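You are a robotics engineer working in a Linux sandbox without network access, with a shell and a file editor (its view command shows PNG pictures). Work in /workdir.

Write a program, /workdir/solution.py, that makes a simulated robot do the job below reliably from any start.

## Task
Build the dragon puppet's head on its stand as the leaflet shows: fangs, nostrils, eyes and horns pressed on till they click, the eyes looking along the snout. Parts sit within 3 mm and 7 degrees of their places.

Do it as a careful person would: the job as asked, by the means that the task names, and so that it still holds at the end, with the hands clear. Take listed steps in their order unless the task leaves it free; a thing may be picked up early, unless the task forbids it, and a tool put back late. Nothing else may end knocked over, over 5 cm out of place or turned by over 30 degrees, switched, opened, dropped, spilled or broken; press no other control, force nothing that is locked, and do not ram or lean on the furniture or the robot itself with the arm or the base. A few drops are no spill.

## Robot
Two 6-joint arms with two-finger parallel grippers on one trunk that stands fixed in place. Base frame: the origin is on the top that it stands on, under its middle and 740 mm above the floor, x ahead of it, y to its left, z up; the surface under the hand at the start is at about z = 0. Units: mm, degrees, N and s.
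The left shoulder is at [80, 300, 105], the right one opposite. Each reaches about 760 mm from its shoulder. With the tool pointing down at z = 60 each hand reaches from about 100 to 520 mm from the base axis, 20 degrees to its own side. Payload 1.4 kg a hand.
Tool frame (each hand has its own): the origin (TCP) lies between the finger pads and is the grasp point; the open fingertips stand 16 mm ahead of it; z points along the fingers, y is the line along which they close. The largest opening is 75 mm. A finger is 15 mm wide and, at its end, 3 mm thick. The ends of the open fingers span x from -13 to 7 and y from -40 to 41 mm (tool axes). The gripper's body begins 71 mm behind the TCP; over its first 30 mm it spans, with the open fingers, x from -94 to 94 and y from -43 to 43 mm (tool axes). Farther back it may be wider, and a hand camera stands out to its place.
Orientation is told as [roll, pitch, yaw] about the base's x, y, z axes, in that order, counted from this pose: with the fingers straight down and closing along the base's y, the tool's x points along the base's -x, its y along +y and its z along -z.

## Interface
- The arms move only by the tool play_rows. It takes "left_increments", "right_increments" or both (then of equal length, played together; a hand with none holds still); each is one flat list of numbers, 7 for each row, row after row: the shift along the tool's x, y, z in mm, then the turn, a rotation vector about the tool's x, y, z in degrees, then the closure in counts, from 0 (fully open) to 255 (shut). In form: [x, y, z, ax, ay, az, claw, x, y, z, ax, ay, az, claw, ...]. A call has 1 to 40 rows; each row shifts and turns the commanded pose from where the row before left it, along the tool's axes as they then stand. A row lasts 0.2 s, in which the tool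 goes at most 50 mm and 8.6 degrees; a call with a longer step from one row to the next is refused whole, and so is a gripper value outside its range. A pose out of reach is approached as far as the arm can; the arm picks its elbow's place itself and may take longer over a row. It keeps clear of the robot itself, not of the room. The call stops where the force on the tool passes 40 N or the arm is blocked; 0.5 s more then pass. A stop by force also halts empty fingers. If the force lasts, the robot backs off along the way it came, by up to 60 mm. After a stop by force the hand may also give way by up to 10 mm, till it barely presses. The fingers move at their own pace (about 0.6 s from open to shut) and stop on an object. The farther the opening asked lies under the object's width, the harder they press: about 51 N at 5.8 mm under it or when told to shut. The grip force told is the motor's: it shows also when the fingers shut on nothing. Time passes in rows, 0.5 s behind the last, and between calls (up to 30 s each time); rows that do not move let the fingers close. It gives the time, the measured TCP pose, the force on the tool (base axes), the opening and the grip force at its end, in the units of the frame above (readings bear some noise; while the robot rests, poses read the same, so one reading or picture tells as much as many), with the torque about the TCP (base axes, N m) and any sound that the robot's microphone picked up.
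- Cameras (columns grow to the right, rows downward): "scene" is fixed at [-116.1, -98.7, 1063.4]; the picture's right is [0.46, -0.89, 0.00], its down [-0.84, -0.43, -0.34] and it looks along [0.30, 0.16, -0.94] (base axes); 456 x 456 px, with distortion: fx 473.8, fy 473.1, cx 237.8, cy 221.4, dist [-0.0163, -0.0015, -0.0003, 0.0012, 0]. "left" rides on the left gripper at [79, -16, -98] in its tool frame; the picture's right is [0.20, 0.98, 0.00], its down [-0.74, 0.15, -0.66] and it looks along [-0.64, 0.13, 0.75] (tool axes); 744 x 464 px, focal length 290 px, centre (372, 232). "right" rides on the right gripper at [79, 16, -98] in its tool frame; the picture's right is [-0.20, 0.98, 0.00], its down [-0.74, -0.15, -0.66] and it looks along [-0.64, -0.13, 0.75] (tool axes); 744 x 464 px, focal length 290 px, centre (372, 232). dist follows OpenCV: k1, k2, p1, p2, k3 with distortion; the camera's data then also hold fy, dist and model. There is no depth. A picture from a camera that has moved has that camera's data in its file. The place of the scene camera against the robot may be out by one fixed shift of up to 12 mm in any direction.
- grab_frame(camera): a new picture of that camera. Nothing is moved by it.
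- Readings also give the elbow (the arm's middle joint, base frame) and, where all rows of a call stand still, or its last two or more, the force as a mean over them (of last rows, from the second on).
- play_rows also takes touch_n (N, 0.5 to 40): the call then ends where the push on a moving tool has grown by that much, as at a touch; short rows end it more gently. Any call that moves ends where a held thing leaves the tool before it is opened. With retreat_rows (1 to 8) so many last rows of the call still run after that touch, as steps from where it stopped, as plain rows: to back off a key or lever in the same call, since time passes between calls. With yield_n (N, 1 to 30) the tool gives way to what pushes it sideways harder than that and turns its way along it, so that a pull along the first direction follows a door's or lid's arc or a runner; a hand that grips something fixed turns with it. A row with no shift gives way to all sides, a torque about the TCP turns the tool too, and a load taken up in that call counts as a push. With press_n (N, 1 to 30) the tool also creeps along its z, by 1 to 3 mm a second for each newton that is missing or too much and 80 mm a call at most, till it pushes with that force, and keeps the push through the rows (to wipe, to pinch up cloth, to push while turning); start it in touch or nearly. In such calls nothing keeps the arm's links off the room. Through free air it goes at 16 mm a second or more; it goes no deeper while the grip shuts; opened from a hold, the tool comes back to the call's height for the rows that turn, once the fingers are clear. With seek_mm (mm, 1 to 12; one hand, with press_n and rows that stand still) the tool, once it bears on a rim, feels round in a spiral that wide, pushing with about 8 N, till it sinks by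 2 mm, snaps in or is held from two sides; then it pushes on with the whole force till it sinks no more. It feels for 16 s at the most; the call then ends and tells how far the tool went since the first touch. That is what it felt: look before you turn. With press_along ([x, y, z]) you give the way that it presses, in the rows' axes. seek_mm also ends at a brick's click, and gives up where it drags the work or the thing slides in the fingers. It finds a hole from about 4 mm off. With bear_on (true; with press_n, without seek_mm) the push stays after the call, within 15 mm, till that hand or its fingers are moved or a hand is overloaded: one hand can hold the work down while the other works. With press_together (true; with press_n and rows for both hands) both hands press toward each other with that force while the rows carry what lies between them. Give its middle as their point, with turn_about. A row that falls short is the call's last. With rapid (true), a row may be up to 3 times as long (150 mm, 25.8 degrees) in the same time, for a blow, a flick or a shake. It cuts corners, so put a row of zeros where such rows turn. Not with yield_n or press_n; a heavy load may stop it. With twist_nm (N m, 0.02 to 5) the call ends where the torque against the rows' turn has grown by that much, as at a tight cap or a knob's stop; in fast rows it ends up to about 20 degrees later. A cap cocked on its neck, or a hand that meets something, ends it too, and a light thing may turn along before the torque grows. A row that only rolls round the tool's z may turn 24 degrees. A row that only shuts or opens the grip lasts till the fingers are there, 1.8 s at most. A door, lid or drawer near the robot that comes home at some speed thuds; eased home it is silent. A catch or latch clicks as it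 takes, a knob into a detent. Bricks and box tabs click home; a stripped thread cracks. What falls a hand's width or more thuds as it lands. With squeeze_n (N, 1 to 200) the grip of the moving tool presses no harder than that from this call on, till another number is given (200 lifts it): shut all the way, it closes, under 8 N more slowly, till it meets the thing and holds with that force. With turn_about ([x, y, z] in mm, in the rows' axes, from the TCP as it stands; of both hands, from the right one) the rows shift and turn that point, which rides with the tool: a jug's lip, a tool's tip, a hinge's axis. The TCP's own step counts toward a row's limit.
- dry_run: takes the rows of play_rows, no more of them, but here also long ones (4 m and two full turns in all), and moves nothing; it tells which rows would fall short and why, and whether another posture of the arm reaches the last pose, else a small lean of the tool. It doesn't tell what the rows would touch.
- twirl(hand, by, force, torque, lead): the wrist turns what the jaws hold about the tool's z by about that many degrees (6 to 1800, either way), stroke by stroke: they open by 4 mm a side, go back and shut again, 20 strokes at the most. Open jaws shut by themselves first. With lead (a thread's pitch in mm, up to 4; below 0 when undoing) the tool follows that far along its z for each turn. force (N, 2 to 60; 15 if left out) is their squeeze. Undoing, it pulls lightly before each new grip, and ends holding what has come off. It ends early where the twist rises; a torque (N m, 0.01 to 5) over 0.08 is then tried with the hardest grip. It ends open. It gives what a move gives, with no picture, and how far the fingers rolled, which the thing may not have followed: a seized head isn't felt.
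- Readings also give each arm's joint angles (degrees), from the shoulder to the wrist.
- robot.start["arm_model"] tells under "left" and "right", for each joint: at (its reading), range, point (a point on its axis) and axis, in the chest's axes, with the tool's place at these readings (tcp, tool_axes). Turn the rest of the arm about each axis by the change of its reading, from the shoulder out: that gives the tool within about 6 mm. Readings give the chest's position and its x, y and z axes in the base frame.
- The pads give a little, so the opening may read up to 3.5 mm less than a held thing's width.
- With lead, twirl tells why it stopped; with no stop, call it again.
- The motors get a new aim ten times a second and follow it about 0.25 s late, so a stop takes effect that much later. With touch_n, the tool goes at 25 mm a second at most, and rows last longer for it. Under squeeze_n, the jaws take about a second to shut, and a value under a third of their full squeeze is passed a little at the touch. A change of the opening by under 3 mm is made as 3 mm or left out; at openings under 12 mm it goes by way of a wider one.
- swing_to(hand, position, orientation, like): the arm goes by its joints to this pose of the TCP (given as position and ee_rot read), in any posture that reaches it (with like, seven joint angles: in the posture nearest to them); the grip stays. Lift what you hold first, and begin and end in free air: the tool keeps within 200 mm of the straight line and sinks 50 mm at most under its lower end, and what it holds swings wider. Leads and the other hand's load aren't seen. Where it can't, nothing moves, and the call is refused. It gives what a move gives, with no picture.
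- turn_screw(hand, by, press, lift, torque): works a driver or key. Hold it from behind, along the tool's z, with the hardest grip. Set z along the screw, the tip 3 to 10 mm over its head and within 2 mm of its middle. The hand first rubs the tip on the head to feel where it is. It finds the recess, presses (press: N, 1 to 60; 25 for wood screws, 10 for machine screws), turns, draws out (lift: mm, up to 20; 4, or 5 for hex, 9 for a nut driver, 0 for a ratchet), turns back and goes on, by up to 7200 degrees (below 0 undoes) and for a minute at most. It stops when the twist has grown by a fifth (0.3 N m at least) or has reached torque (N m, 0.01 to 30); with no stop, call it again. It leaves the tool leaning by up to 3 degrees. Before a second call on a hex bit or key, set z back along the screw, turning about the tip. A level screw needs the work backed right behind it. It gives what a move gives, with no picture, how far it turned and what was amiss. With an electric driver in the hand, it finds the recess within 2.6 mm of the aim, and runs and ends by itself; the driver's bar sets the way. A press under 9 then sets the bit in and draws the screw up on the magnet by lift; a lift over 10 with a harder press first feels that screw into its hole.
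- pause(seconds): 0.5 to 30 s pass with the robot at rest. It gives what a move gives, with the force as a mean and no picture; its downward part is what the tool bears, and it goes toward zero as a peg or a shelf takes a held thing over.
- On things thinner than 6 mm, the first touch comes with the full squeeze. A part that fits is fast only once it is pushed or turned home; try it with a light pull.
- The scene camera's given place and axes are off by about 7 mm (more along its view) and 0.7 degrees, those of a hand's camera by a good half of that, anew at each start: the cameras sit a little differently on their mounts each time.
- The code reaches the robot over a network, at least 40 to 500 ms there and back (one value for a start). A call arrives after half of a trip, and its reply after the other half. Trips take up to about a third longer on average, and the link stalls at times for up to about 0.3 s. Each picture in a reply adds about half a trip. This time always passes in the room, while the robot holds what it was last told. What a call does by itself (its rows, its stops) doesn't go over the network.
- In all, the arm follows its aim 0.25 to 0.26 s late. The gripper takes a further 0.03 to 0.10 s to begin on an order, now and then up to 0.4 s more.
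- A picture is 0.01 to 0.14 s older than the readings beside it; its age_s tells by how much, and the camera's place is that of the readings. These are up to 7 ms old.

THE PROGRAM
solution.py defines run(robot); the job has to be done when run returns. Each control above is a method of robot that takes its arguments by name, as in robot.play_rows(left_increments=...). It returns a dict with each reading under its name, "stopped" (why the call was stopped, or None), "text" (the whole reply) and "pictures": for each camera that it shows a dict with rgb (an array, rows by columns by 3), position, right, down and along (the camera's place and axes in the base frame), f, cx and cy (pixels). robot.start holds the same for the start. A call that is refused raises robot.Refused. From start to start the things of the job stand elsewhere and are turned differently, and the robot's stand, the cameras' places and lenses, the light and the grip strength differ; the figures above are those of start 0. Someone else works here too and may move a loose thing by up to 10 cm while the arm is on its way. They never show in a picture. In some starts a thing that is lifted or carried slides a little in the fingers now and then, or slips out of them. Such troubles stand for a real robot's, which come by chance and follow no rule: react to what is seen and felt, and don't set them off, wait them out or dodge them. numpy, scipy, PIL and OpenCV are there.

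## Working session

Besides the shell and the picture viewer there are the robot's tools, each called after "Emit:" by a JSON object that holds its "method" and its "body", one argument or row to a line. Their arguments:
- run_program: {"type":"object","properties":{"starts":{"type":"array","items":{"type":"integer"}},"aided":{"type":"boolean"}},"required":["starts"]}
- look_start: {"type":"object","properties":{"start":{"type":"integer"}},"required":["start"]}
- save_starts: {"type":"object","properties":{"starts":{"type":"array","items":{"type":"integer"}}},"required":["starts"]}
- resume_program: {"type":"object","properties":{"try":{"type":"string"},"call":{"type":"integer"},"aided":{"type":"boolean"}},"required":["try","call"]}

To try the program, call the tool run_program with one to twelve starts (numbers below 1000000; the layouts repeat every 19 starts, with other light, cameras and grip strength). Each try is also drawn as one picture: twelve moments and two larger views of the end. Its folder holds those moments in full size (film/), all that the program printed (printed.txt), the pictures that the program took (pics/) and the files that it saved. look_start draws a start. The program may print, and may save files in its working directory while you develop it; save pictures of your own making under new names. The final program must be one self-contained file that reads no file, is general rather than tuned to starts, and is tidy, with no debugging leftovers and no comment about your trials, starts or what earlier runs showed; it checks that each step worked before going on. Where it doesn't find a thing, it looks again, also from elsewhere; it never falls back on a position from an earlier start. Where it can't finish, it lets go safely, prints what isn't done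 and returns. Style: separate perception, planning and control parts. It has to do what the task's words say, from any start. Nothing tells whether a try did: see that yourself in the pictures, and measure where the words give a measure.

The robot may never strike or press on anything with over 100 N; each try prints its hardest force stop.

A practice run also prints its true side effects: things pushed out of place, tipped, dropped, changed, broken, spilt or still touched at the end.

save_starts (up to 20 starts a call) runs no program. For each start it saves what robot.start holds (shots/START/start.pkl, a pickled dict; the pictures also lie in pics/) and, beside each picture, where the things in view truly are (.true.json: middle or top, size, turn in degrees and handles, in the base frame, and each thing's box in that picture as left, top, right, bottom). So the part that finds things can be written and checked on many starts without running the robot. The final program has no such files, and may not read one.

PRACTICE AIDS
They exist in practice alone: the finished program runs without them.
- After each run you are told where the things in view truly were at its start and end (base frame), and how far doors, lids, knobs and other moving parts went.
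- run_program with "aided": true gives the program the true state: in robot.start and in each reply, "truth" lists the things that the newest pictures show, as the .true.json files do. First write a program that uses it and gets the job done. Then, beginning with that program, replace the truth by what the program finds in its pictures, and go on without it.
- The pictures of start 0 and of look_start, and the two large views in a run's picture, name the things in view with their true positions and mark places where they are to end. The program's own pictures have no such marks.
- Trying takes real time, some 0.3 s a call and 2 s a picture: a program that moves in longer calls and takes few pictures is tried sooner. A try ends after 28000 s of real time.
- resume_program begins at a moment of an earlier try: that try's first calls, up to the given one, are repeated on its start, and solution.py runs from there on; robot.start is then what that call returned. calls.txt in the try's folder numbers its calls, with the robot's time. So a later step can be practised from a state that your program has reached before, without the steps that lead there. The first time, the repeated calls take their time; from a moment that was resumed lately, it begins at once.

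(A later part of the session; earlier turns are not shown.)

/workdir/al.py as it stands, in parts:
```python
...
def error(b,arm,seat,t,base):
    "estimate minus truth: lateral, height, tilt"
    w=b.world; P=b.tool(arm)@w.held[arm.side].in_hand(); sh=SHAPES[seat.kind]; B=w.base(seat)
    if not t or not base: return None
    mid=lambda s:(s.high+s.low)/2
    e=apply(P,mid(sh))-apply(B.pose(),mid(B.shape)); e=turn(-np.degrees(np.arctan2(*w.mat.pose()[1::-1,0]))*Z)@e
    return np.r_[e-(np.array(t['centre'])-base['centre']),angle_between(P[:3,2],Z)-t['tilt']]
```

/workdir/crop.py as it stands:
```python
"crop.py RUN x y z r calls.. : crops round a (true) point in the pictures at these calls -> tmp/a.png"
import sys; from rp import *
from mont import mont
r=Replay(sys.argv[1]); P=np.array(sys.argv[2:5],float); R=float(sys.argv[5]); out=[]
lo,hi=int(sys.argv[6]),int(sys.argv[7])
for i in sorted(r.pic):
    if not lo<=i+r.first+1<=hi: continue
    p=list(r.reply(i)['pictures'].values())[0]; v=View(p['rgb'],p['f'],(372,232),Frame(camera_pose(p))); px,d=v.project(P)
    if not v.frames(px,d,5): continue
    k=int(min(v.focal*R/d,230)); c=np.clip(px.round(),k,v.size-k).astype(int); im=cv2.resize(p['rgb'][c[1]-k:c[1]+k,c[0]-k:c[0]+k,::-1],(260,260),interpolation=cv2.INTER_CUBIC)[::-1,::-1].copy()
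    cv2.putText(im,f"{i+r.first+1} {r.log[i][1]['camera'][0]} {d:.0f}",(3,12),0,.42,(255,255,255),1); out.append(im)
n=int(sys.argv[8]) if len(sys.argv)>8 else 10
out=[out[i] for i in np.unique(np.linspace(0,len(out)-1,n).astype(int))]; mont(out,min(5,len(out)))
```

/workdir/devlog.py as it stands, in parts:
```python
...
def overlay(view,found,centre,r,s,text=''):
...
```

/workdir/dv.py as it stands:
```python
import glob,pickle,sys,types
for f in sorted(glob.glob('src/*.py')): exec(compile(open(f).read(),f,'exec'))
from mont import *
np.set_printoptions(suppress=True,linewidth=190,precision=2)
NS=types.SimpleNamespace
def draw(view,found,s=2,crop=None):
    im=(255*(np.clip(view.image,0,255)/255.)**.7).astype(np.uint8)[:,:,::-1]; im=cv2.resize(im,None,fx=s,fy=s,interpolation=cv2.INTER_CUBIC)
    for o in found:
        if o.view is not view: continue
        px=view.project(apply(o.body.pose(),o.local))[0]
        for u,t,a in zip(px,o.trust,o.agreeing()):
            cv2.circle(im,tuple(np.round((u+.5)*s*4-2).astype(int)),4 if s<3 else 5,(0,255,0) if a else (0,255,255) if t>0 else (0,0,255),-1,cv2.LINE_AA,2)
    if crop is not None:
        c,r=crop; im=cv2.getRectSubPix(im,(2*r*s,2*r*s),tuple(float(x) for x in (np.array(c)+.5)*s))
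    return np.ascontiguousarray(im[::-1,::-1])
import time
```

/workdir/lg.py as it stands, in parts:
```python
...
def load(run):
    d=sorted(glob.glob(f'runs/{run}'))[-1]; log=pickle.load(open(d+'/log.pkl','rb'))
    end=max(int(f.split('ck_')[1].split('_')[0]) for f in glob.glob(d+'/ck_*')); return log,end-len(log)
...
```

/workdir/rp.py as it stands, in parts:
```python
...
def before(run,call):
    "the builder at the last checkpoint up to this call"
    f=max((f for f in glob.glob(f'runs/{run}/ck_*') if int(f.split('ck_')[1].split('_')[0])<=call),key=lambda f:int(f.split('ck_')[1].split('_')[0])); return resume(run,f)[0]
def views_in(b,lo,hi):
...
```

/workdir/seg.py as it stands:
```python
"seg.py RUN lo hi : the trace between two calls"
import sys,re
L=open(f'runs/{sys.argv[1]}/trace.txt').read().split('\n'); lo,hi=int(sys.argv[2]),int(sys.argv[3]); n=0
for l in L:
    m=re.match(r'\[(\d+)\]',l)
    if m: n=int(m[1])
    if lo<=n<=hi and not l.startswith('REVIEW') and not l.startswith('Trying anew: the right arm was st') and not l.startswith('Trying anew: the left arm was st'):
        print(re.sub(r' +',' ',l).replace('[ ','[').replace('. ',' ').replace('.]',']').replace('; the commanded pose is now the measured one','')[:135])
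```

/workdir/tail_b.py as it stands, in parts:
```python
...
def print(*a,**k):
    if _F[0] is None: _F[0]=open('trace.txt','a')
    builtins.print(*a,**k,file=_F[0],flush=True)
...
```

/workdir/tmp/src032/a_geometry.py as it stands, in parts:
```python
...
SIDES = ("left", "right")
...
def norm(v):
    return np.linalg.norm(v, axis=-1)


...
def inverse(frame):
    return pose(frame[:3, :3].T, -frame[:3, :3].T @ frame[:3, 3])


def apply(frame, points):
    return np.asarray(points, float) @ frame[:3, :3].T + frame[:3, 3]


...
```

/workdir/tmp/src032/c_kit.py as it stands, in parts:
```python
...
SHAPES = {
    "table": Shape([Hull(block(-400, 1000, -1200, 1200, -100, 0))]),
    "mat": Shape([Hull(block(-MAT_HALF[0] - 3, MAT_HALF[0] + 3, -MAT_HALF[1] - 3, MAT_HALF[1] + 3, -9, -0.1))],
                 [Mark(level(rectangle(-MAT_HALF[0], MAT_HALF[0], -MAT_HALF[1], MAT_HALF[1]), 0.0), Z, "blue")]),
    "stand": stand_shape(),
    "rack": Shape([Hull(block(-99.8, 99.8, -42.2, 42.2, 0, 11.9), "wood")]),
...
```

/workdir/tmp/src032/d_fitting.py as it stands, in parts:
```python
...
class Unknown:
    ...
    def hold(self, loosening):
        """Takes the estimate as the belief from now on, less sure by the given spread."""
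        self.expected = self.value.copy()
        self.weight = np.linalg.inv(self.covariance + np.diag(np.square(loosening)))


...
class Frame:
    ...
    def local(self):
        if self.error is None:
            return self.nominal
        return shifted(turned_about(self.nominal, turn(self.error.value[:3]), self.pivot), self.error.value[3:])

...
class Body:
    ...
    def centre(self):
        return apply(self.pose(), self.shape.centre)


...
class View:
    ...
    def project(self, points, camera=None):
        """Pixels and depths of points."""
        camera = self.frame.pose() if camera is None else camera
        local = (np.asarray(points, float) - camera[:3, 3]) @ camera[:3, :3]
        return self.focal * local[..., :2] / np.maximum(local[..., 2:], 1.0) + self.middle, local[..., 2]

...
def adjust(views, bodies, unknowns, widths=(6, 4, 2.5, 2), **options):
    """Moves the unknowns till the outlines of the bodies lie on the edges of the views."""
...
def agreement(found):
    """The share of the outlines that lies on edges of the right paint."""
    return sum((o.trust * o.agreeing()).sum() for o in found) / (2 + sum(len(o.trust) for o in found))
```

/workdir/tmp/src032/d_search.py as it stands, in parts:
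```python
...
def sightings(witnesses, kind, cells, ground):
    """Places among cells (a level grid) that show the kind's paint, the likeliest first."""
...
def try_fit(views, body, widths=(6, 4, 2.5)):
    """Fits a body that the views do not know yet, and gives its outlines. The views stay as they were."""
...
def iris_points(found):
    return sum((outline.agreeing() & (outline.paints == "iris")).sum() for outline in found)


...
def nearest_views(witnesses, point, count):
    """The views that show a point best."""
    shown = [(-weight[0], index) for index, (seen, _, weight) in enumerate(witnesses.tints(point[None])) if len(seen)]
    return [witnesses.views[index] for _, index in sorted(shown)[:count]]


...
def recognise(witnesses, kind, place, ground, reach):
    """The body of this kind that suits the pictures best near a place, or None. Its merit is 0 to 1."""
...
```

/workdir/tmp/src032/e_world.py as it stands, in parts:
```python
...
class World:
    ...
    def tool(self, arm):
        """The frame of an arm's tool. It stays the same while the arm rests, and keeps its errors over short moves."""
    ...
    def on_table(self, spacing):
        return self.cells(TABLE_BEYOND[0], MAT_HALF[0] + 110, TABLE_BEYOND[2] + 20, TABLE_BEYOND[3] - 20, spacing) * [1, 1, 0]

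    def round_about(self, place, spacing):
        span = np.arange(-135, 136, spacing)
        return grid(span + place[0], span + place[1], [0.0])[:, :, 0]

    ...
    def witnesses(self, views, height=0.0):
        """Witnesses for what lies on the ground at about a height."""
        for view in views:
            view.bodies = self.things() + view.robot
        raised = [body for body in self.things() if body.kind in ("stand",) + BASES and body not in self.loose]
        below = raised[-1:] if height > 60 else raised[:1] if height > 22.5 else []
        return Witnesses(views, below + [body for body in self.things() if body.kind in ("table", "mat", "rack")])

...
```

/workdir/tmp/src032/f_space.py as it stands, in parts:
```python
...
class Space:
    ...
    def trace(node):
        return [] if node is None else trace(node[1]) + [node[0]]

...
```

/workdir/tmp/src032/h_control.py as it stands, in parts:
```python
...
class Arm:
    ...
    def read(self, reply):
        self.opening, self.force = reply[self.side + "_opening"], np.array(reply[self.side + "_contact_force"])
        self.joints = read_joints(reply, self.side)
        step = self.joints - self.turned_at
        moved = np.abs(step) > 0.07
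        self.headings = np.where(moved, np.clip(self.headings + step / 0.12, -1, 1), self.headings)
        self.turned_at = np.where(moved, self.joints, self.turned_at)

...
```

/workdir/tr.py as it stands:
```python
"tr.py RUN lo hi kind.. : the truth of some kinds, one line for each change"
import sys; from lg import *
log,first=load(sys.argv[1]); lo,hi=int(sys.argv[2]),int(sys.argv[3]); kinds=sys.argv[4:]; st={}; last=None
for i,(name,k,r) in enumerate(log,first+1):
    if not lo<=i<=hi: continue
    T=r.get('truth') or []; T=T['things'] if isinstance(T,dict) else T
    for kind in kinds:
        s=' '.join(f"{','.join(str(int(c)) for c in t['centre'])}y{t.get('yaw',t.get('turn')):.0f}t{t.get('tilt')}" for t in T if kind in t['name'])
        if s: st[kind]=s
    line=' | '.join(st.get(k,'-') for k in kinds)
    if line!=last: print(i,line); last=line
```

```bash
cd /workdir && sed -n 1,150p src/f_space.py; grep -n "FINGER\b\|FINGERS =" -B6 -A3 src/c_kit.py | head -50
```

```text
# ======================================================================
# Planning: keeping clear, paths and viewpoints
# ======================================================================

FAR = 36.0
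ROOMY = 14.0
CRUISE = 80.0
NO_LOAD = np.zeros((0, 4))
BLANK = np.zeros((464, 744, 0))


@functools.cache
def finger_balls(s):
    tip = np.vstack([block(-4.5, 6.8, 0, 2.6 * s, FINGERTIP, FINGERTIP), block(-34, 7, 0, 8.4 * s, -18, -18)])
    end = np.vstack([block(-4.5, 6.8, 0, 2.6 * s, FINGERTIP, FINGERTIP), block(-18, 7, 0, 5.3 * s, 0, 0)])
    rest = [level(hull.skin(20), 2.5) for hull in FINGERS[s].hulls[1:]]
    return np.vstack([level(Hull(end).skin(4.5), 0.0), level(Hull(tip).skin(10), 0.0)] + rest)


def hand_balls(side, opening, spare=0.0):
    """The hand as a cloud of balls. Those behind the fingers' ends are grown by spare."""
    fingers = [finger_balls(s) + [0, s * opening / 2, 0, 0] for s in (1, -1)]
    balls = np.vstack(fingers + [PALM.balls(26, 6.0), CAMERA_BOX[side].balls(22, 5.0)])
    return level(balls[:, :3], balls[:, 3] + spare * (balls[:, 3] > 0))


def load_balls(shape, in_hand):
    balls = shape.balls(max(5.0, round(shape.radius / 7)), 0.0)
    return level(apply(in_hand, balls[:, :3]), 0.0)


def from_segment(points, start, end):
    along = (end - start)[:, None]
    offset = points - start[:, None]
    share = np.clip((offset * along).sum(-1) / (along * along).sum(-1), 0, 1)
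    return norm(offset - along * share[..., None])


class Space:
    """The things that one arm has to keep clear of, and the poses of its tool at which something went wrong."""

    def __init__(self, errors, bodies, mishaps=()):
        self.errors, self.bodies, self.mishaps, self.boxes = errors, bodies, mishaps, []
        for body in bodies:
            frame = body.pose()
            for hull in body.shape.hulls:
                centre, extent = apply(frame, hull.centre), np.abs(frame[:3, :3]) @ hull.half
                self.boxes.append((centre, frame[:3, :3], hull.half, hull.rounding, extent))
        self.centres = np.array([box[0] for box in self.boxes])
        self.extents = np.array([box[4] for box in self.boxes])

    def wariness(self, tools):
        """What speaks against tool poses for being like those of mishaps."""
        cost = np.zeros(len(tools))
        for mishap in self.mishaps:
            turned = 3 - (tools[:, :3, :3] * mishap[:3, :3]).sum((1, 2))
            cost += 3 * np.exp(-(norm(tools[:, :3, 3] - mishap[:3, 3]) / 40) ** 2 - turned / 0.25)
        return cost

    def distances(self, points, limit=FAR):
        """Distance from each point to the nearest thing, up to a limit."""
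        flat = points.reshape(-1, 3)
        out = np.full(len(flat), limit)
        if not len(flat):
            return out.reshape(points.shape[:-1])
        low, high = self.centres - self.extents - limit, self.centres + self.extents + limit
        columns = np.ascontiguousarray(flat.T)
        for index in np.nonzero((low < columns.max(1)).all(1) & (high > columns.min(1)).all(1))[0]:
            near = np.nonzero((columns[2] < high[index, 2]) & (columns[1] > low[index, 1]) & (columns[1] < high[index, 1])
                              & (columns[0] > low[index, 0]) & (columns[0] < high[index, 0]))[0]
            if len(near):
                centre, axes, half, rounding, _ = self.boxes[index]
                x, y, z = (np.abs((flat[near] - centre) @ axes) - half + [rounding, rounding, 0]).T
                side = np.hypot(np.maximum(x, 0), np.maximum(y, 0)) + np.minimum(np.maximum(x, y), 0) - rounding
                distance = np.hypot(np.maximum(side, 0), np.maximum(z, 0)) + np.minimum(np.maximum(side, z), 0)
                out[near] = np.minimum(out[near], distance)
        return out.reshape(points.shape[:-1])

    def clearance(self, joints, opening, load=NO_LOAD, spare=0.0):
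        """The least gap of the arm, its hand and its load for each row of joint readings."""
        joints = np.atleast_2d(joints)
        if not len(joints):
            return np.zeros(0)
        tool, points, axes = self.errors.chain_at(joints)
        base, shoulder, elbow, wrist, hand, _ = np.moveaxis(points, 1, 0)
        balls = np.vstack([hand_balls(self.errors.side, opening, spare), load])
        centres = balls[:, :3] @ tool[:, :3, :3].transpose(0, 2, 1) + tool[:, None, :3, 3]
        gaps = [(self.distances(centres) - balls[:, 3]).min(1)]
        links = [shoulder + (elbow - shoulder) * k for k in np.linspace(0.4, 1, 5)]
        links += [elbow + (wrist - elbow) * k for k in np.linspace(0.15, 1, 7)]
        links += [(wrist + hand) / 2] + [hand + k * axes[:, 4] for k in (-35, 0, 35)]
        gaps.append(self.distances(np.stack(links, 1), FAR + 46).min(1) - 46 - 2 * spare)
        # With the wrist over the base's axis, the tool's pose no longer tells the joints.
        gaps.append(((hand - base) * unit(shoulder - base)).sum(1) - 70)
        coarse = np.arange(0, len(balls), 3)
        for start, end, radius in ((base - 105 * Z, base + 10 * Z, 90), (shoulder, elbow, 52),
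                                   (elbow, elbow + 0.75 * (wrist - elbow), 34)):
            gaps.append(from_segment(centres[:, coarse], start, end).min(1) - radius)
        return np.min(gaps, 0)


LEVERS = np.array([7.0, 8.0, 7.0, 4.5, 3.5, 2.5])


def stretch(a, b):
    """About how far (mm) the arm's parts go between two postures."""
    return norm((a - b) * LEVERS)


def between(a, b, step):
    return a + (b - a) * np.linspace(0, 1, int(stretch(a, b) / step) + 2)[:, None]


def find_path(space, start, goal, opening, load, room):
    """Corners of a clear path of the joints. Near its ends it may be as tight as they are."""
    ends = np.array([start, goal])
    tight = np.minimum(space.clearance(ends, opening, load) - 1.0, room)

    def clear(a, b):
        joints = between(a, b, 14)
        away = stretch(joints[:, None], ends)
        needed = np.minimum(room, np.minimum(tight + 0.15 * away, np.maximum(tight, 0) + 0.06 * away).min(1))
        return all((space.clearance(joints[k::4], opening, load) > needed[k::4]).all() for k in (2, 0, 1, 3))

    if clear(start, goal):
        return [start, goal]
    trees = [[(start, None)], [(goal, None)]]

    def grow(tree, towards, most):
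        node = tree[int(np.argmin(stretch(np.array([node[0] for node in tree]), towards)))]
        distance = stretch(node[0], towards)
        joints = node[0] + (towards - node[0]) * min(1.0, most / max(distance, 1e-6))
        if not clear(node[0], joints):
            return None
        tree.append((joints, node))
        return tree[-1]

    def trace(node):
        return [] if node is None else trace(node[1]) + [node[0]]

    for attempt in range(1200):
        tree, other = trees[attempt % 2], trees[1 - attempt % 2]
        centre = tree[0][0] + (other[0][0] - tree[0][0]) * RANDOM.random() ** 2 + [0, -10, -5, -5, 0, 0]
        towards = np.clip(centre + RANDOM.normal(size=6) * RANDOM.uniform(4, 40), JOINT_LOW + 3, JOINT_HIGH - 3)
        new = grow(tree, towards, RANDOM.uniform(40, 320))
        met = new and grow(other, new[0], np.inf)
        if met:
            path = trace(new) + trace(met)[-2::-1]
129-    "eye": eye_shape(),
130-    "ear": plate(EAR_OUTLINE, "purple", [np.multiply(mirrored(EAR_OUTLINE), [0.95, 0.98])]),
131-    "horn": Shape([Hull(lathe([(8, 0), (8, 15.6), (5.9, 30.5), (1.5, 51.8)]), "yellow")], [bore("yellow")]),
132-    "frill": frill_shape(),
133-}
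134-
135:FINGERS = {s: finger_shape(s) for s in (1, -1)}
136-PALM = Shape([Hull(block(-94, 7, -44, 44, -88, -68)), Hull(lathe([(30, -150), (30, -88)], -TCP_OFFSET, count=12)),
137-              Hull(block(-93, -70, -20, 20, -112, -88))])
138-CAMERA_BOX = {side: Shape([Hull(block(72, 101, y - 14, y + 14, -124, -95)), Hull(block(-15, 75, -17, 17, -126, -112))])
```

```bash
cd /workdir && export OMP_NUM_THREADS=1 OPENBLAS_NUM_THREADS=1; sed -n '/^SEATS/,/^HOLDS/p;/^HOLDS/,/^$/p' src/c_kit.py | cut -c1-150; grep -n "def skull_shape" -A16 src/c_kit.py; grep -n "def jaw_shape" -A12 src/c_kit.py; cat > tmp/h3.py <<'E'
from rp import *
import re
from lg import load
for run in sys.argv[1:]:
    tr=open(f'runs/{run}/trace.txt').read(); m=list(re.finditer(r'\[(\d+)\] SWEPT (\d+)\nFINAL',tr))[0]; end,n=int(m[1]),int(m[2])
    b=before(run,end); w=b.world; r=b.rig.robot
    w.held={s:None for s in SIDES}
    vs=views_in(b,end-24,end)[-n:]
    skull=next(x for x in w.built if x.kind=='skull'); jaw=next(x for x in w.built if x.kind=='jaw')
    on=[x for x in w.built if x.kind in('nostril','crest','tongue')]
    out=[]
    for extra in ([],on):
        skull.frame.error.hold([1,1,2,2,2,1]); skull.frame.error.value=skull.frame.error.expected=np.zeros(6)
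        adjust(vs,[jaw,skull]+extra,[jaw.frame.error,skull.frame.error]+[v.tool.play for v in vs],(6,4,2.5,2,2))
        d=inverse(skull.seat.pose)@skull.frame.local()
        out.append([(apply(d,np.array([x,0,20.]))-[x,0,20])[1].round(1) for x in (-100,0,105)])
    log,first=load(run); T={}
    for _,_,rr in log[:end]:
        t=rr.get('truth') or []; t=t['things'] if isinstance(t,dict) else t
        for k in('skull','jaw','nostril','tongue'):
            c=[x['centre'][0] for x in t if k in x['name']]
            if c and (k!='nostril' or len(c)==2): T[k]=np.mean(c)
    print(run,*out,T)
E
PYTHONPATH=.:$PYTHONPATH python3 tmp/h3.py 032_start{1,2,7,15,3,6,9,11,14,18,21} 2>&1 | sed 's/np.float64//g'
```

```text
SEATS = [
    Seat("jaw", "stand", pose(None, [-7.6, 0, POST_TOP]), 9.7, False),
    Seat("tongue", "jaw", pose(None, [76.0, 0, JAW_FLOOR]), 7.6, False),
    *(Seat("fang", "jaw", pose(None, [x, y, JAW_FLOOR]), 5.6, True) for x, y in FANG_PEGS),
    Seat("skull", "jaw", pose(None, [5.0, 0, 21.0]), 17.2, False),
    Seat("pin", "jaw", pose(turn(-90 * X), [-95.2, -20.9, 28.2]), 46.8, False),
    Seat("crest", "skull", pose(None, [61.0, 0, SNOUT_TOP - 9.6]), 9.6, False),
    *(Seat("nostril", "skull", pose(None, [x, y, SNOUT_TOP]), 7.0, True) for x, y in NOSTRIL_PEGS),
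    *(Seat("eye", "skull", pose(None, [x, y, SKULL_TOP]), 6.8, True) for x, y in EYE_PEGS),
    *(Seat("ear", "skull", pose(None, [-74.3, y, SKULL_TOP - 9.6]), 9.6, False) for y in (-18, 18)),
    *(Seat("horn", "skull", pose(None, [x, y, SKULL_TOP]), 6.8, True) for x, y in HORN_PEGS),
    Seat("frill", "skull", pose(turn(90 * Z), [-110.7, 0, SKULL_TOP - 9.6]), 9.6, False),
]
COUNTS = collections.Counter(seat.kind for seat in SEATS)


def patch(x, y, z):
    """Points 2 mm apart or less over the given spans (or single values)."""
    spans = [np.linspace(*span, int(abs(span[1] - span[0]) / 2) + 2) if np.ndim(span) else [span] for span in (x, y, z)]
    return np.array(list(itertools.product(*spans)))


# Where a part may be gripped: along which of its axes the fingers close, its width
# there, the points midway between the pads, how many of them make a firm grip, and what speaks against the place.
Zone = collections.namedtuple("Zone", "across width points enough drawback")
ZONES = {
    "jaw": [Zone(Y, 52.0, patch((-45, 5), 0, (4, 36)), 110, 0), Zone(Y, 52.0, patch((-110, 0), 0, (4, 36)), 110, 1),
            Zone(Z, 38.2, patch((-70, 3), (-21, 21), 19.1), 90, 0.5)],
    "skull": [Zone(Y, 56.0, patch((-75, -15), 0, (22, 52)), 110, 0), Zone(Y, 56.0, patch((-115, 10), 0, (22, 52)), 110, 1),
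              Zone(Z, 39.7, patch((-80, -5), (-23, 23), 37.2), 90, 0.5), Zone(Z, 21.8, patch((35, 95), (-22, 22), 28.1), 90, 1)],
    "tongue": [Zone(Y, 15.8, patch((-14, 14), 0, (1, 8)), 26, 0), Zone(Y, 15.8, patch((-58, 50), 0, (1, 8)), 22, 1.5),
               Zone(Z, 9.1, patch((-55, 50), (-7, 7), 4.55), 30, 1)],
    "fang": [Zone(Y, 12.0, patch(0, 0, (0.5, 9)), 4, 0), Zone(Z, 17.9, patch((-0.5, 0.5), (-0.5, 0.5), 9), 4, 3)],
    "pin": [Zone(Y, 15.8, patch(0, 0, (47.5, 61.5)), 5, 0), Zone(Y, 5.0, patch(0, 0, (8, 44)), 6, 1),
            Zone(Z, 62.5, patch((-0.5, 0.5), (-0.5, 0.5), 31.2), 4, 4)],
    "nostril": [Zone(Y, 15.8, patch(0, 0, (2.5, 8.8)), 4, 0), Zone(Z, 12.0, patch((-3, 3), (-3, 3), 6), 18, 1.5)],
    "eye": [Zone(Y, 23.8, patch(0, 0, (10.6, 18.6)), 6, 0)],
    "horn": [Zone(Y, 16.0, patch(0, 0, (1, 15.6)), 5.5, 0)],
    "crest": [Zone(Y, 4.0, np.vstack([patch((-14, 14), 0, (11, 21)), patch((-3, 3), 0, (23, 31))]), 45, 0),
              Zone(Y, 4.0, np.vstack([patch((-27, 27), 0, (1, 21)), patch((16, 22), 0, (23, 27)), patch((-22, -16), 0, (23, 27))]), 45, 0.7),
              Zone(X, 56.0, patch(0, (-1, 1), (1, 21)), 9, 1)],
    "ear": [Zone(Y, 4.0, patch((-8, 8), 0, (16, 38)), 50, 0), Zone(X, 27.8, patch(0, (-1, 1), (21, 27)), 8, 1)],
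    "frill": [Zone(Y, 4.0, patch((-14, 14), 0, (25, 57)), 70, 0), Zone(Y, 4.0, patch((-42, 42), 0, (15, 39)), 70, 1),
              Zone(X, 35.8, patch(0, (-1, 1), (1, 9)), 10, 1)],
}


# The height in a part that comes level with the face of its seat.
SHOULDERS = {"tongue": 0, "fang": 0, "pin": 46.8, "nostril": 0, "eye": 0, "horn": 0, "crest": 9.6, "ear": 9.6, "frill": 9.6}

# Where a hand may hold a base down while a part is pressed on beyond the stand's front post, or its rear one.
HOLDS = {("jaw", 1): patch((-68, -35), (-3, 3), JAW_TOP), ("jaw", -1): patch((-20, 0), (-3, 3), JAW_TOP),
HOLDS = {("jaw", 1): patch((-68, -35), (-3, 3), JAW_TOP), ("jaw", -1): patch((-20, 0), (-3, 3), JAW_TOP),
         ("skull", 1): patch((-95, -50), (-2, 2), SKULL_TOP),
         ("skull", -1): np.vstack([patch((40, 70), y, SNOUT_TOP) for y in (-13, 13)])}

76:def skull_shape():
77-    hulls = [Hull(slab(-124.2, 18.4, 28.0, 17.6, SKULL_TOP, 8.5, 8.5, 3.2, 4.4), "green"),
78-             Hull(slab(0, 123.8, 25.2, 17.2, SNOUT_TOP, 4, 19.1, 2.8, 2.2), "green"),
79-             Hull(block(-116.3, -83.7, -14.9, 14.9, 0, 18), "wood")]
80-    hulls += [Hull([(x, y, z) for x, z in ((14, low), (28 - 0.7 * (low - 39), low), (28 - 0.7 * (high - 39), high), (14, high))
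81-                    for y in (-19, 19)]) for low, high in ((39, 42), (42, 46), (46, 50), (50, 56))]
82-    hulls += pegs(NOSTRIL_PEGS, SNOUT_TOP, 7.0) + pegs(EYE_PEGS + HORN_PEGS, SKULL_TOP, 6.8)
83-    slots = [rectangle(-113.5, -109.1, -18.2, 18.2)] + [rectangle(-84.8, -63.8, y - 2.2, y + 2.2) for y in (-18, 18)]
84-    marks = [hole(rectangle(31.3, 88.3, -2.1, 2.1), SNOUT_TOP, "green")] + [hole(s, SKULL_TOP, "green") for s in slots]
85-    return Shape(hulls, marks)
86-
87-
88-def eye_shape():
89-    ball = [(11.9 * math.sin(a), 14.6 - 11.9 * math.cos(a)) for a in np.radians(np.linspace(45, 175, 12))]
90-    marks = [bore("white"), facing_mark(circle(7.0), EYE_MIDDLE + 9.6 * GAZE, GAZE, "iris"),
91-             facing_mark(circle(4.1)[::-1], EYE_MIDDLE + 11.7 * GAZE, GAZE, "iris")]
92-    return Shape([Hull(lathe(ball), "white"), Hull(lathe([(9.5, 0), (9.5, 7)]), "white")], marks)
67:def jaw_shape():
68-    hulls = [Hull(slab(-120, 119.9, 26.0, 0, JAW_FLOOR, 8.5, 18.2, 3.9, 3.3), "olive"),
69-             Hull(slab(-120, 7.6, 25.9, 15.8, JAW_TOP, 5.9, 5.9, 0.3, 0.8), "green")]
70-    mouth = level(np.roll(rounded(0, 111.7, 22.5, 1, 14.1), -14, 0), JAW_FLOOR)[6:-6]
71-    marks = [Mark(mouth, Z, "pink", closed=False), hole(rectangle(-111.8, -78.4, -15.3, 15.3), JAW_TOP, "green")]
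72-    marks += [facing_mark(circle(3.2, count=16)[::-1], [-95.2, s * 25.9, 28.2], s * Y, "green") for s in (1, -1)]
73-    return Shape(hulls + pegs(FANG_PEGS, JAW_FLOOR, 5.6) + pegs(TONGUE_PEGS, JAW_FLOOR, 7.6), marks)
74-
75-
76-def skull_shape():
77-    hulls = [Hull(slab(-124.2, 18.4, 28.0, 17.6, SKULL_TOP, 8.5, 8.5, 3.2, 4.4), "green"),
78-             Hull(slab(0, 123.8, 25.2, 17.2, SNOUT_TOP, 4, 19.1, 2.8, 2.2), "green"),
79-             Hull(block(-116.3, -83.7, -14.9, 14.9, 0, 18), "wood")]
032_start1 [(0.1), (-0.2), (-0.5)] [(0.3), (-0.1), (-0.6)] {'skull': (371.0), 'jaw': (370.0), 'nostril': (370.5), 'tongue': (370.0)}
032_start2 [(0.5), (-0.7), (-1.9)] [(0.6), (-0.6), (-1.9)] {'skull': (371.0), 'jaw': (370.0), 'nostril': (372.5), 'tongue': (370.0)}
032_start7 [(-0.0), (0.3), (0.6)] [(0.2), (0.2), (0.3)] {'skull': (370.0), 'jaw': (370.0), 'nostril': (370.5), 'tongue': (370.0)}
032_start15 [(0.5), (-0.0), (-0.5)] [(0.6), (-0.1), (-0.7)] {'skull': (371.0), 'jaw': (370.0), 'tongue': (370.0), 'nostril': (370.5)}
032_start3 [(0.2), (-1.0), (-2.3)] [(0.4), (-0.9), (-2.3)] {'skull': (372.0), 'jaw': (370.0), 'nostril': (372.5), 'tongue': (371.0)}
032_start6 [(0.1), (-0.6), (-1.3)] [(0.1), (-0.4), (-1.0)] {'skull': (371.0), 'jaw': (370.0), 'nostril': (371.5), 'tongue': (370.0)}
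032_start9 [(0.2), (-0.4), (-1.0)] [(0.5), (-0.3), (-1.0)] {'skull': (371.0), 'jaw': (370.0), 'nostril': (370.5), 'tongue': (370.0)}
032_start11 [(0.6), (0.4), (0.2)] [(0.7), (0.4), (0.2)] {'skull': (370.0), 'jaw': (370.0), 'nostril': (370.5), 'tongue': (370.0)}
032_start14 [(0.6), (0.2), (-0.3)] [(1.1), (0.2), (-0.7)] {'skull': (370.0), 'jaw': (370.0), 'nostril': (370.5), 'tongue': (369.0)}
032_start18 [(0.2), (1.9), (3.7)] [(0.7), (2.2), (3.8)] {'skull': (368.0), 'jaw': (370.0), 'nostril': (365.5), 'tongue': (370.0)}
032_start21 [(0.1), (-0.4), (-0.9)] [(0.1), (-0.5), (-1.1)] {'skull': (371.0), 'jaw': (370.0), 'nostril': (371.5), 'tongue': (371.0)}
```

```bash
cd /workdir && export OMP_NUM_THREADS=1 OPENBLAS_NUM_THREADS=1; grep -n "def finger_shape" -A12 src/c_kit.py; grep -n "CREST_OUTLINE =" -A3 src/c_kit.py; grep -n '"crest":' src/c_kit.py | head -1; grep -n "def plate" -A8 src/c_kit.py; python3 - <<'E'
from lg import *
log,first=load('032_start18')
t=log[768][2]['truth']; t=t['things'] if isinstance(t,dict) else t
for x in t:
    if any(k in x['name'] for k in('crest','nostril','skull')): print({k:v for k,v in x.items() if k not in('box','boxes')})
E
python3 crop.py 032_start18 372 185 140 45 744 772 8
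```

```text
102:def finger_shape(s):
103-    tip = np.vstack([block(-4.9, 6.6, -0.2 * s, 2.6 * s, 13.7, 13.7), block(-33.4, 6.7, 0.6 * s, 8.2 * s, -18, -18)])
104-    middle = np.vstack([block(-36, 8.5, -0.5 * s, 10 * s, -16, -16), block(-60, 8.5, -0.5 * s, 20 * s, -41, -41)])
105-    root = np.vstack([block(-60, 8.5, 0, 20 * s, -41, -41), block(-94, 8.5, -2 * s, 28 * s, -52, -71)])
106-    return Shape([Hull(tip, "black"), Hull(middle), Hull(root)])
107-
108-
109-EAR_OUTLINE = [(10, 0), (10, 9), (13.9, 23.9), (9, 37.7), (0, 47.7)]
110-CREST_TIPS = [(-18.7, 32), (0, 36.8), (18.7, 32)]
111-SHAPES = {
112-    "table": Shape([Hull(block(-400, 1000, -1200, 1200, -100, 0))]),
113-    "mat": Shape([Hull(block(-MAT_HALF[0] - 3, MAT_HALF[0] + 3, -MAT_HALF[1] - 3, MAT_HALF[1] + 3, -9, -0.1))],
114-                 [Mark(level(rectangle(-MAT_HALF[0], MAT_HALF[0], -MAT_HALF[1], MAT_HALF[1]), 0.0), Z, "blue")]),
125:    "crest": plate([(28, 0), (28, 21.7), (18.7, 32.7), (9.3, 21.7), (0, 37.6)], "orange",
54:def plate(half, paint, cores):
55-    """An upright 4 mm plate, from one half of its outline and the convex pieces that fill it."""
56-    x, z = np.array(mirrored(half), float).T
57-    faces = [Mark(np.c_[-s * x, np.full(len(x), 2.0 * s), z], s * Y, paint, closed=False) for s in (1, -1)]
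58-    return Shape([Hull([(x, y, z) for x, z in core for y in (-2, 2)]) for core in cores], faces)
59-
60-
61-def stand_shape():
62-    posts = [Hull(lathe([(13.9, 14.2), (13.9, POST_TOP)], x), "wood") for x in (-60, 60)]
{'name': 'dragon skull', 'centre': [368.0, 90.0, 117.0], 'size': [248.0, 56.0, 64.0], 'yaw': -89.0, 'tilt': 0, 'foot_top_z': [85.0, 149.0]}
{'name': 'orange snout crest', 'centre': [366.0, 152.0, 133.0], 'size': [56.0, 4.0, 38.0], 'yaw': -89.0, 'tilt': 4, 'foot_top_z': [114.0, 152.0]}
{'name': 'lime nostril', 'centre': [378.0, 197.0, 130.0], 'size': [16.0, 16.0, 12.0], 'yaw': -108.0, 'tilt': 0, 'foot_top_z': [124.0, 136.0]}
{'name': 'lime nostril', 'centre': [353.0, -178.0, 15.0], 'size': [16.0, 16.0, 12.0], 'yaw': 56.0, 'tilt': 0, 'foot_top_z': [9.0, 21.0]}
```

View /workdir/tmp/a.png

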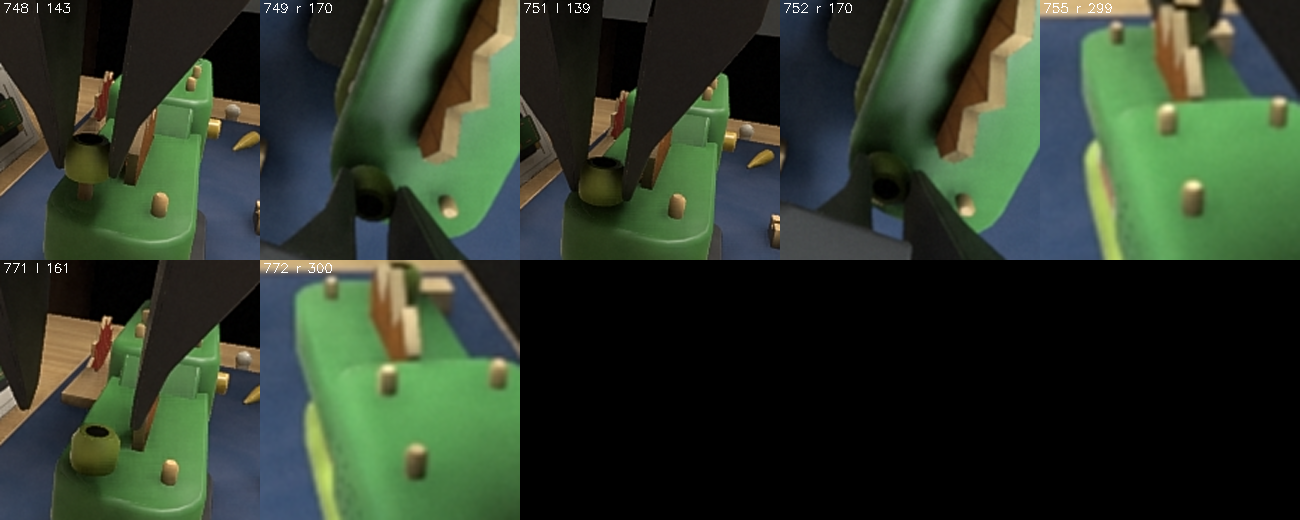

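```bash
cd /workdir && grep -h "Trying anew\|EVENT\|LOST\|FORGET\|NUDGE\|STAND\|CUT\|AFRESH" runs/032_start*/trace.txt | sed 's/^\[[0-9]*\] //; s/\[.*//' | sort | uniq -c | sort -rn | head -30; python3 seg.py 032_start21 1000 1430 | grep -v "found\|lowered\|aligned\|^ *[lr][0-9]" | cut -c1-130 | head -70
```

```text
     36 AFRESH left
     11 AFRESH right
     10 CUT right 
      7 Trying anew: the fang is not where it was.
      7 Trying anew: the fang is no longer there.
      5 Trying anew: the left arm has met something.
      4 Trying anew: the eye is not where it was.
      4 NUDGE fang left 
      3 Trying anew: the right arm has met something.
      3 Trying anew: no clear path.
      2 Trying anew: the left arm is held back.
      2 NUDGE fang right 
      1 Trying anew: there is no room for a hand to push.
      1 Trying anew: there is no room at the goal.
      1 Trying anew: the right arm is held back.
      1 Trying anew: the eye is not in the grip.
      1 Trying anew: the eye is no longer there.
      1 Trying anew: a pose is out of the right arm's reach.
      1 STAND 
      1 NUDGE horn right 
      1 EVENT pop None
[1007] eye left seat 2.8 lean 6 80 w 23.8 37.8 at [276 -18 18] to [392 187 143]
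[1042] inserted [-0.7 -0.8 1.5] [-1.8 -0.7 -2.9] F [0 -0 2] 
[1043] turned [0.5 0.5 2.9] [-0.4 0.4 -0.2] F [1 1 -0] 
CHECK eye 0.38 [0.1 1.2 -1.7 -1.1 -0.9 1.3] 2.2 [0 -0.2 -0.3 -0.6 -1.1 -0.4]
[1053] GAZE True -0.3 2
[1053] eye left seat 1.1 lean 14 14 w 23.8 37.8 at [392 187 143] to [392 187 142]
[1064] turned [-1.1 -0.9 0.5] [-0 0 -0.3] F [-1 0 0] 
[1067] pressed [-1 -0.7 -0.9] [0.2 0.2 0.1] F [-1 0 -1] CLICK
CHECK eye 0.13 [-0 -0 -0.1 -2.1 0.2 -0.8] 2.2 [0.6 -0 -0.1 -1.1 -0.9 0 ]
[1088] SWEPT 7
 missing {'eye': 1}
[1102] SWEPT 6
 missing {'eye': 1}
[1161] SWEPT 28
 missing {}
Trying anew: the eye is not where it was.
[1183] SWEPT 7
 missing {'eye': 1}
[1199] SWEPT 6
 missing {'eye': 1}
[1257] SWEPT 28
 missing {'eye': 1}
[1272] SWEPT 6
 missing {'eye': 1}
[1287] SWEPT 6
 missing {'eye': 1}
[1347] SWEPT 28
 missing {}
[1354] eye left seat 1.6 lean 19 20 w 23.8 32.8 at [109 -88 0] to [363 187 142]
[1381] AFRESH right
[1381] CUT right [0 0]
[1382] CUT right [4 1]
[1383] AFRESH right
[1383] CUT right [0 0]
[1384] AFRESH right
[1396] inserted [0.2 -0.3 2.4] [-0.5 -0.3 0 ] F [1 -1 4] 
[1396] turned [0.2 -0.3 2.4] [-0.5 -0.3 0 ] F [1 -1 4] 
CHECK eye 0.46 [-0.4 -0.9 0.7 0.6 -0.4 1.9] 2.3 [0.9 0.1 -0.3 -1.4 -1.2 -0.9]
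[1406] GAZE True 1.9 2
[1406] eye left seat 1.1 lean 14 14 w 23.8 37.8 at [363 186 144] to [363 186 142]
[1422] turned [1.1 -0.4 2.2] [0.1 0.1 0.3] F [0 1 0] 
[1425] pressed [1.6 -0.5 0.7] [0.2 -0.1 0.3] F [2 -1 -0] CLICK
CHECK eye 0.33 [0.1 -0.7 -0 -0.2 -0.3 0 ] 0.5 [0.6 0.1 -0.5 -0.6 -0.8 0.1]
```

```bash
cd /workdir && export OMP_NUM_THREADS=1 OPENBLAS_NUM_THREADS=1; grep -n -B7 -A6 "EVENT pop" runs/032_start*/trace.txt | cut -c1-170; for s in 1 2 7 15 3 4 6 9 11 14 18 21; do echo "== $s: $(grep -B1 'not where it was\|no longer there' runs/032_start$s/trace.txt | grep -v '^--\|Trying' | cut -c1-70 | sed 's/  */ /g' | tr '\n' ';')"; done
```

```text
runs/032_start14/trace.txt-111-CHECK crest 0.26 [ 0.3  0.4  0.  -0.1 -0.1 -0.2] 0.5 [-0.6 -0.1 -0.3 -1.3  0.5  0.2]
runs/032_start14/trace.txt-112-REVIEW nostril46/1.0 nostril47/1.0
runs/032_start14/trace.txt-113-[789] nostril left seat 2.9 lean 24 24 w 15.8 29.8 at [ 194. -200.    1.] to [395.  98. 124.]
runs/032_start14/trace.txt-114-[811]   found [0.43 0.36] [-0.1  0.1  0.1  0.  -0.1 -1.4]
runs/032_start14/trace.txt-115-[817]   aligned [0.1 0.4 8. ] [ 0.3 -0.2  0.1] F [ 1. -0.  1.] 
runs/032_start14/trace.txt-116-[818]   lowered [-0.4  0.4  1.4] [-0.4  0.2  0. ] F [ 2. -0.  1.] 
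runs/032_start14/trace.txt-117-[820]   inserted [-0.7 -0.3  1.9] [-0.9  0.2 -0.1] F [ 2. -0.  1.] 
runs/032_start14/trace.txt:118:[833] EVENT pop None
runs/032_start14/trace.txt-119-[835]   pressed [-1.   0.1  1.1] [-0.5  0.4  0.2] F [0. 0. 1.] CLICK
runs/032_start14/trace.txt-120-     r14@157.4 l8@140.4 l13@139.8 l15@138.2 l20@135.2 l26@129.8 l0@142.4 r6@159.5
runs/032_start14/trace.txt-121-CHECK nostril 0.56 [-0.9  0.2  0.2 -0.4 -0.3  1.5] 1.7 [-0.1 -0.2 -0.1 -1.3  0.2  0.2]
runs/032_start14/trace.txt-122-REVIEW nostril46/1.0 nostril47/1.0
runs/032_start14/trace.txt-123-[847] nostril right seat 3.3 lean 40 39 w 15.8 29.8 at [ 330. -455.    0.] to [370.  98. 125.]
runs/032_start14/trace.txt-124-[867]   found [0.33 0.6 ] [-0.  -0.1  0.   1.  -0.2 -1.2]
== 1: 
== 2: [147] fang left ground 7.2 lean 16 47 w 12.0 26.0 at [259. 459. 15.] ;REVIEW fang0/0.0;
== 7: [924] eye left seat 0.7 lean 20 20 w 23.8 37.8 at [ 236. -114. 9.] ;REVIEW eye3/1.0?;
== 15: [581] fang left seat 4.2 lean 15 75 w 12.0 26.0 at [250. 180. 15.] to;REVIEW fang0/-0.0;
== 3: 
== 4: [454] fang left ground 6.0 lean 3 1 w 12.0 26.0 at [176. 589. 6.] to;REVIEW fang1/-0.0;REVIEW eye12/0.9? eye15/0.5? fang21/-0.1;
== 6: [266] fang left seat 2.4 lean 0 0 w 12.0 26.0 at [275. 48. 10.] to [;REVIEW fang3/1.0;REVIEW fang0/-0.0;
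== 9: 
== 11: [165] fang left seat 2.7 lean 8 8 w 12.0 26.0 at [254. 110. 10.] to [;REVIEW fang3/1.0;
== 14: 
== 18: 
== 21: [188] fang left seat 2.5 lean 0 1 w 12.0 26.0 at [293. 513. 10.] to [;REVIEW fang3/1.0;[293] fang right ground 10.7 lean 1 0 w 12.0 26.0 at [250. 105. 15.] ;REVIEW eye29/1.0? eye23/0.2?;REVIEW eye10/1.0? eye14/1.0? fang17/0.2;
```

```bash
cd /workdir && python3 lg.py 032_start14 826 838 | cut -c1-200; python3 tr.py 032_start14 818 842 nostril skull jaw | cut -c1-140; python3 - <<'E'
from lg import *
import glob
log,first=load('032_start14')
print(log[832][2]['text'][:500])
for d in sorted(glob.glob('runs/03[02]_start*'))+sorted(glob.glob('runs/027_start*')):
    try: log,first=load(d[5:])
    except Exception as e: continue
    ev=[(i,r['heard']) for i,(n,k,r) in enumerate(log,first+1) if r.get('heard') and r['heard']!='snap']
    print(d[5:],sum(str(r.get('heard')).count('snap') for n,k,r in log),ev,end='; ')
E
```

```text
826 r 6 6mm [ 369.3 -104.6  159.7] o 0.0 F [2. 0. 2.]   
827 r 8 49mm [ 368.1 -105.2  157.4] o 0.0 F [-1. -1. 14.]   
828 l 5 22mm [384.7  99.1 140.4] o 14.8 F [-1.  0.  8.]   
829 l 4 16mm [384.7  99.3 139.8] o 14.8 F [-0.  1. 13.]   
830 l 4 16mm [384.2 100.  138.2] o 14.3 F [ 0.  1. 15.]   
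831 l 4 16mm [382.9 101.3 135.2] o 14.3 F [ 0.  0. 20.]   
832 l 4 16mm [382.2 101.7 129.8] o 14.3 F [ 1.  0. 26.] snap  
833 l 12 88mm [384.8  97.1 142.4] o 14.3 F [-0.  0.  0.] pop  
834 r 8 50mm [ 371.  -104.7  159.5] o 0.0 F [4. 2. 3.]   
835 r 13 27mm [ 372.9 -104.3  186.3] o 0.0 F [-1. -2. -0.]   
836 l 3 2mm [384.4  97.5 142.3] o 14.3 F [ 2. -0.  1.]   
837 l 3 0mm [383.9  97.1 142.3] o 29.4 F [-1.  0. -1.]   
838 l 13 31mm [382.6 109.7 169.1] o 29.4 F [-1. -0. -1.]   
818 383,97,131y-74t1 313,-455,6y-67t0 | 371,-9,117y-90t0 | 370,-13,83y-90t0
827 383,96,131y-74t1 313,-455,6y-67t0 | 371,-9,117y-90t0 | 370,-13,83y-90t0
828 383,96,131y-74t0 313,-455,6y-67t0 | 371,-9,117y-90t0 | 370,-13,83y-90t0
830 383,96,131y-70t0 313,-455,6y-67t0 | 371,-9,117y-90t0 | 370,-13,83y-90t0
831 383,97,130y-68t0 313,-455,6y-67t0 | 371,-9,117y-90t1 | 370,-13,83y-90t0
832 383,97,129y-68t1 313,-455,6y-67t0 | 371,-9,117y-90t1 | 370,-13,83y-90t0
833 383,95,133y-68t1 313,-455,6y-67t0 | 371,-10,118y-90t1 | 370,-13,84y-90t1
834 383,96,133y-68t1 313,-455,6y-67t0 | 371,-10,117y-90t0 | 370,-14,83y-90t0
837 383,96,131y-67t0 313,-455,6y-67t0 | 371,-10,117y-90t0 | 370,-14,83y-90t0
t: 1998.4
left_position: [384.8, 97.1, 142.4]
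left_ee_rot: [-1.1, -24.9, -85.7]
left_contact_force: [-0.3, 0.3, 0.1]
left_mean force: [-0.12, 0.35, 0.5]
left_moment: [0.03, -0.01, 0.01]
left_opening: 14.3
left_gripper_force: 49.8
left_joint angles: [27.9, 17.9, 0.0, 79.6, 69.5, 68.5, -55.6]
left_elbow: [150.1, 253.0, 356.0]
right_position: [368.0, -106.0, 156.9]
right_ee_rot: [-2.5, -21.3, 33.4]
right_contact_force: [0.5, 0.1, 14.3]
right_mean force: [0.03, -0.59, 13.85]
right_moment: [0.02, -0.
030_start1 1 []; 030_start10 10 []; 030_start12 10 []; 030_start13 10 []; 030_start15 10 []; 030_start16 10 []; 030_start17 10 []; 030_start2 8 []; 030_start24 10 [(1089, 'thud'), (1661, 'thud')]; 030_start5 10 []; 030_start7 10 []; 030_start8 10 []; 032_start1 10 []; 032_start11 10 []; 032_start14 10 [(833, 'pop')]; 032_start15 10 []; 032_start18 10 []; 032_start2 10 []; 032_start21 10 []; 032_start3 10 []; 032_start4 7 []; 032_start6 10 []; 032_start7 10 []; 032_start9 10 []; 027_start19 10 [(1221, 'thud')]; 027_start21 10 []; 027_start22 10 []; 027_start23 10 []; 027_start24 10 [(1473, 'thud')]; 027_start25 10 []; 027_start26 8 []; 027_start28 10 []; 027_start30 10 []; 027_start31 0 []; 027_start33 10 []; 027_start37 10 []; 
```

```bash
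cd /workdir && export OMP_NUM_THREADS=1 OPENBLAS_NUM_THREADS=1
python3 - <<'E'
from lg import *
import glob,collections
c=collections.Counter()
for d in sorted(glob.glob('runs/032_start*')):
    log,first=load(d[5:])
    for n,k,r in log: c[n,'heard' in r,str(r.get('heard'))]+=1
print(c); print([list(r) for n,k,r in log if n=='grab_frame'][0])
E
cat > tmp/h4.py <<'E'
from rp import *
import re,time
from lg import load
for run in sys.argv[1:]:
    tr=open(f'runs/{run}/trace.txt').read(); log,first=load(run)
    for m in re.finditer(r'\[(\d+)\] SWEPT (2\d)\n  missing',tr):
        end,n=int(m[1]),int(m[2])
        if end<120: continue
        b=before(run,end); w=b.world; w.held={s:None for s in SIDES}
        vs=views_in(b,end-75,end)[-n:]
        T={}
        for _,_,rr in log[end-75:end]:
            t=rr.get('truth') or []; t=t['things'] if isinstance(t,dict) else t
            for x in t:
                if ('eye' in x['name'] or 'fang' in x['name']) and x['centre'][2]<40: T[tuple(np.round(np.array(x['centre'][:2])/6))]=(x['name'],x['centre'])
        kind='eye' if end>800 else 'fang'; w.loose=[x for x in w.loose if x.kind!=kind]
        off=w.stand.centre()-[t for _,_,rr in log[:3] for t in rr['truth'] if 'stand' in t['name']][0]['centre'] if 0 else 0
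        t0=time.time(); W=w.witnesses(vs); pl=sightings(W,kind,w.on_table(4),w.ground)
        res=[]
        for p in pl:
            o=recognise(W,kind,p,w.ground,6+0.5*SHAPES[kind].radius)
            true=any(kind in nme and norm(p[:2]-c[:2])<28 for nme,c in T.values())
            res.append(f"{'*' if true else ''}{o.merit*100 if o else 0:.0f}")
        print(run,end,''.join(v.tool.errors.side[0] for v in vs),[c for nme,c in T.values() if kind in nme],*res,f'{time.time()-t0:.0f}s')
E
PYTHONPATH=.:$PYTHONPATH python3 tmp/h4.py 032_start{4,21,2,15,6,11}
```

```text
Counter({('play_rows', False, 'None'): 11887, ('grab_frame', False, 'None'): 5792, ('dry_run', False, 'None'): 233, ('play_rows', True, 'snap'): 117, ('play_rows', True, 'pop'): 1})
['stopped', 'text', 'taken', 'truth', 'pictures']
032_start4 1200 lllllllllllllllrrrrrrrrrrrrr [[111.0, -57.0, 13.0]] 28 23 15 17 32 *37 19 22 27 14 9 15 11s
032_start4 1290 llllllllllllllllllrrrrrrrrr [[111.0, -57.0, 13.0]] 30 19 13 15 14 13 *39 16 18 0 12 24 12s
032_start4 1381 llllllllllllllllrrrrrrrrrrrr [[111.0, -57.0, 13.0]] 22 13 18 14 14 15 *36 26 7 16 20 17 13s
032_start21 1161 llllllllllllllllllrrrrrrrrrr [[102.0, -82.0, 13.0]] *47 27 27 0 2s
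032_start21 1257 lllllllllllllllllllrrrrrrrrr [[102.0, -82.0, 13.0]] *47 20 0 22 0 0 3s
032_start21 1347 lllllllllllllllrrrrrrrrrrrrr [[102.0, -82.0, 13.0]] *41 16 2s
```

```bash
cd /workdir && export OMP_NUM_THREADS=1 OPENBLAS_NUM_THREADS=1; grep -n -B3 "eye is not where" runs/032_start21/trace.txt | cut -c1-100; cat > tmp/h5.py <<'E'
from rp import *
ims=[]
for run,lo,hi,P,kind in (('032_start21',1162,1169,(102,-82),'eye'),('032_start21',1348,1354,(102,-82),'eye'),('032_start4',1142,1200,(111,-57),'eye')):
    b=before(run,lo); w=b.world; w.loose=[x for x in w.loose if x.kind!=kind]; vs=views_in(b,lo,hi); W=w.witnesses(vs)
    pl=[p for p in sightings(W,kind,w.round_about(np.r_[P,0],4),w.ground) if norm(p[:2]-P)<28][0]
    o=recognise(W,kind,pl,w.ground,12); near=nearest_views(W,o.centre(),6); f=try_fit(near,o,(3,2))
    print(run,round(o.merit,2),iris_points(f),[round(agreement([x]),2) for x in f])
    for x in f: ims.append(overlay(x.view,f,x.view.project(o.centre())[0],40,300,f'{x.view.tool.errors.side[0]} {agreement([x]):.2f}'))
ims+=[0*ims[0]]*(-len(ims)%5); cv2.imwrite('tmp/a.png',np.vstack([np.hstack(ims[k:k+5]) for k in range(0,len(ims),5)]))
E
PYTHONPATH=.:$PYTHONPATH python3 tmp/h5.py
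```

```text
141-[973] AFRESH right
142-[973] CUT right [0. 0.]
143-REVIEW eye29/1.0? eye23/0.2?
144:Trying anew: the eye is not where it was.
--
167-[1161] SWEPT 28
168-  missing {}
169-REVIEW eye10/1.0? eye14/1.0? fang17/0.2
170:Trying anew: the eye is not where it was.Traceback (most recent call last):
  File "/workdir/tmp/h5.py", line 5, in <module>
    pl=[p for p in sightings(W,kind,w.round_about(np.r_[P,0],4),w.ground) if norm(p[:2]-P)<28][0]
       ~~~~~~~~~~~~~~~~~~~~~~~~~~~~~~~~~~~~~~~~~~~~~~~~~~~~~~~~~~~~~~~~~~~~~~~~~~~~~~~~~~~~~~~^^^
IndexError: list index out of range
```

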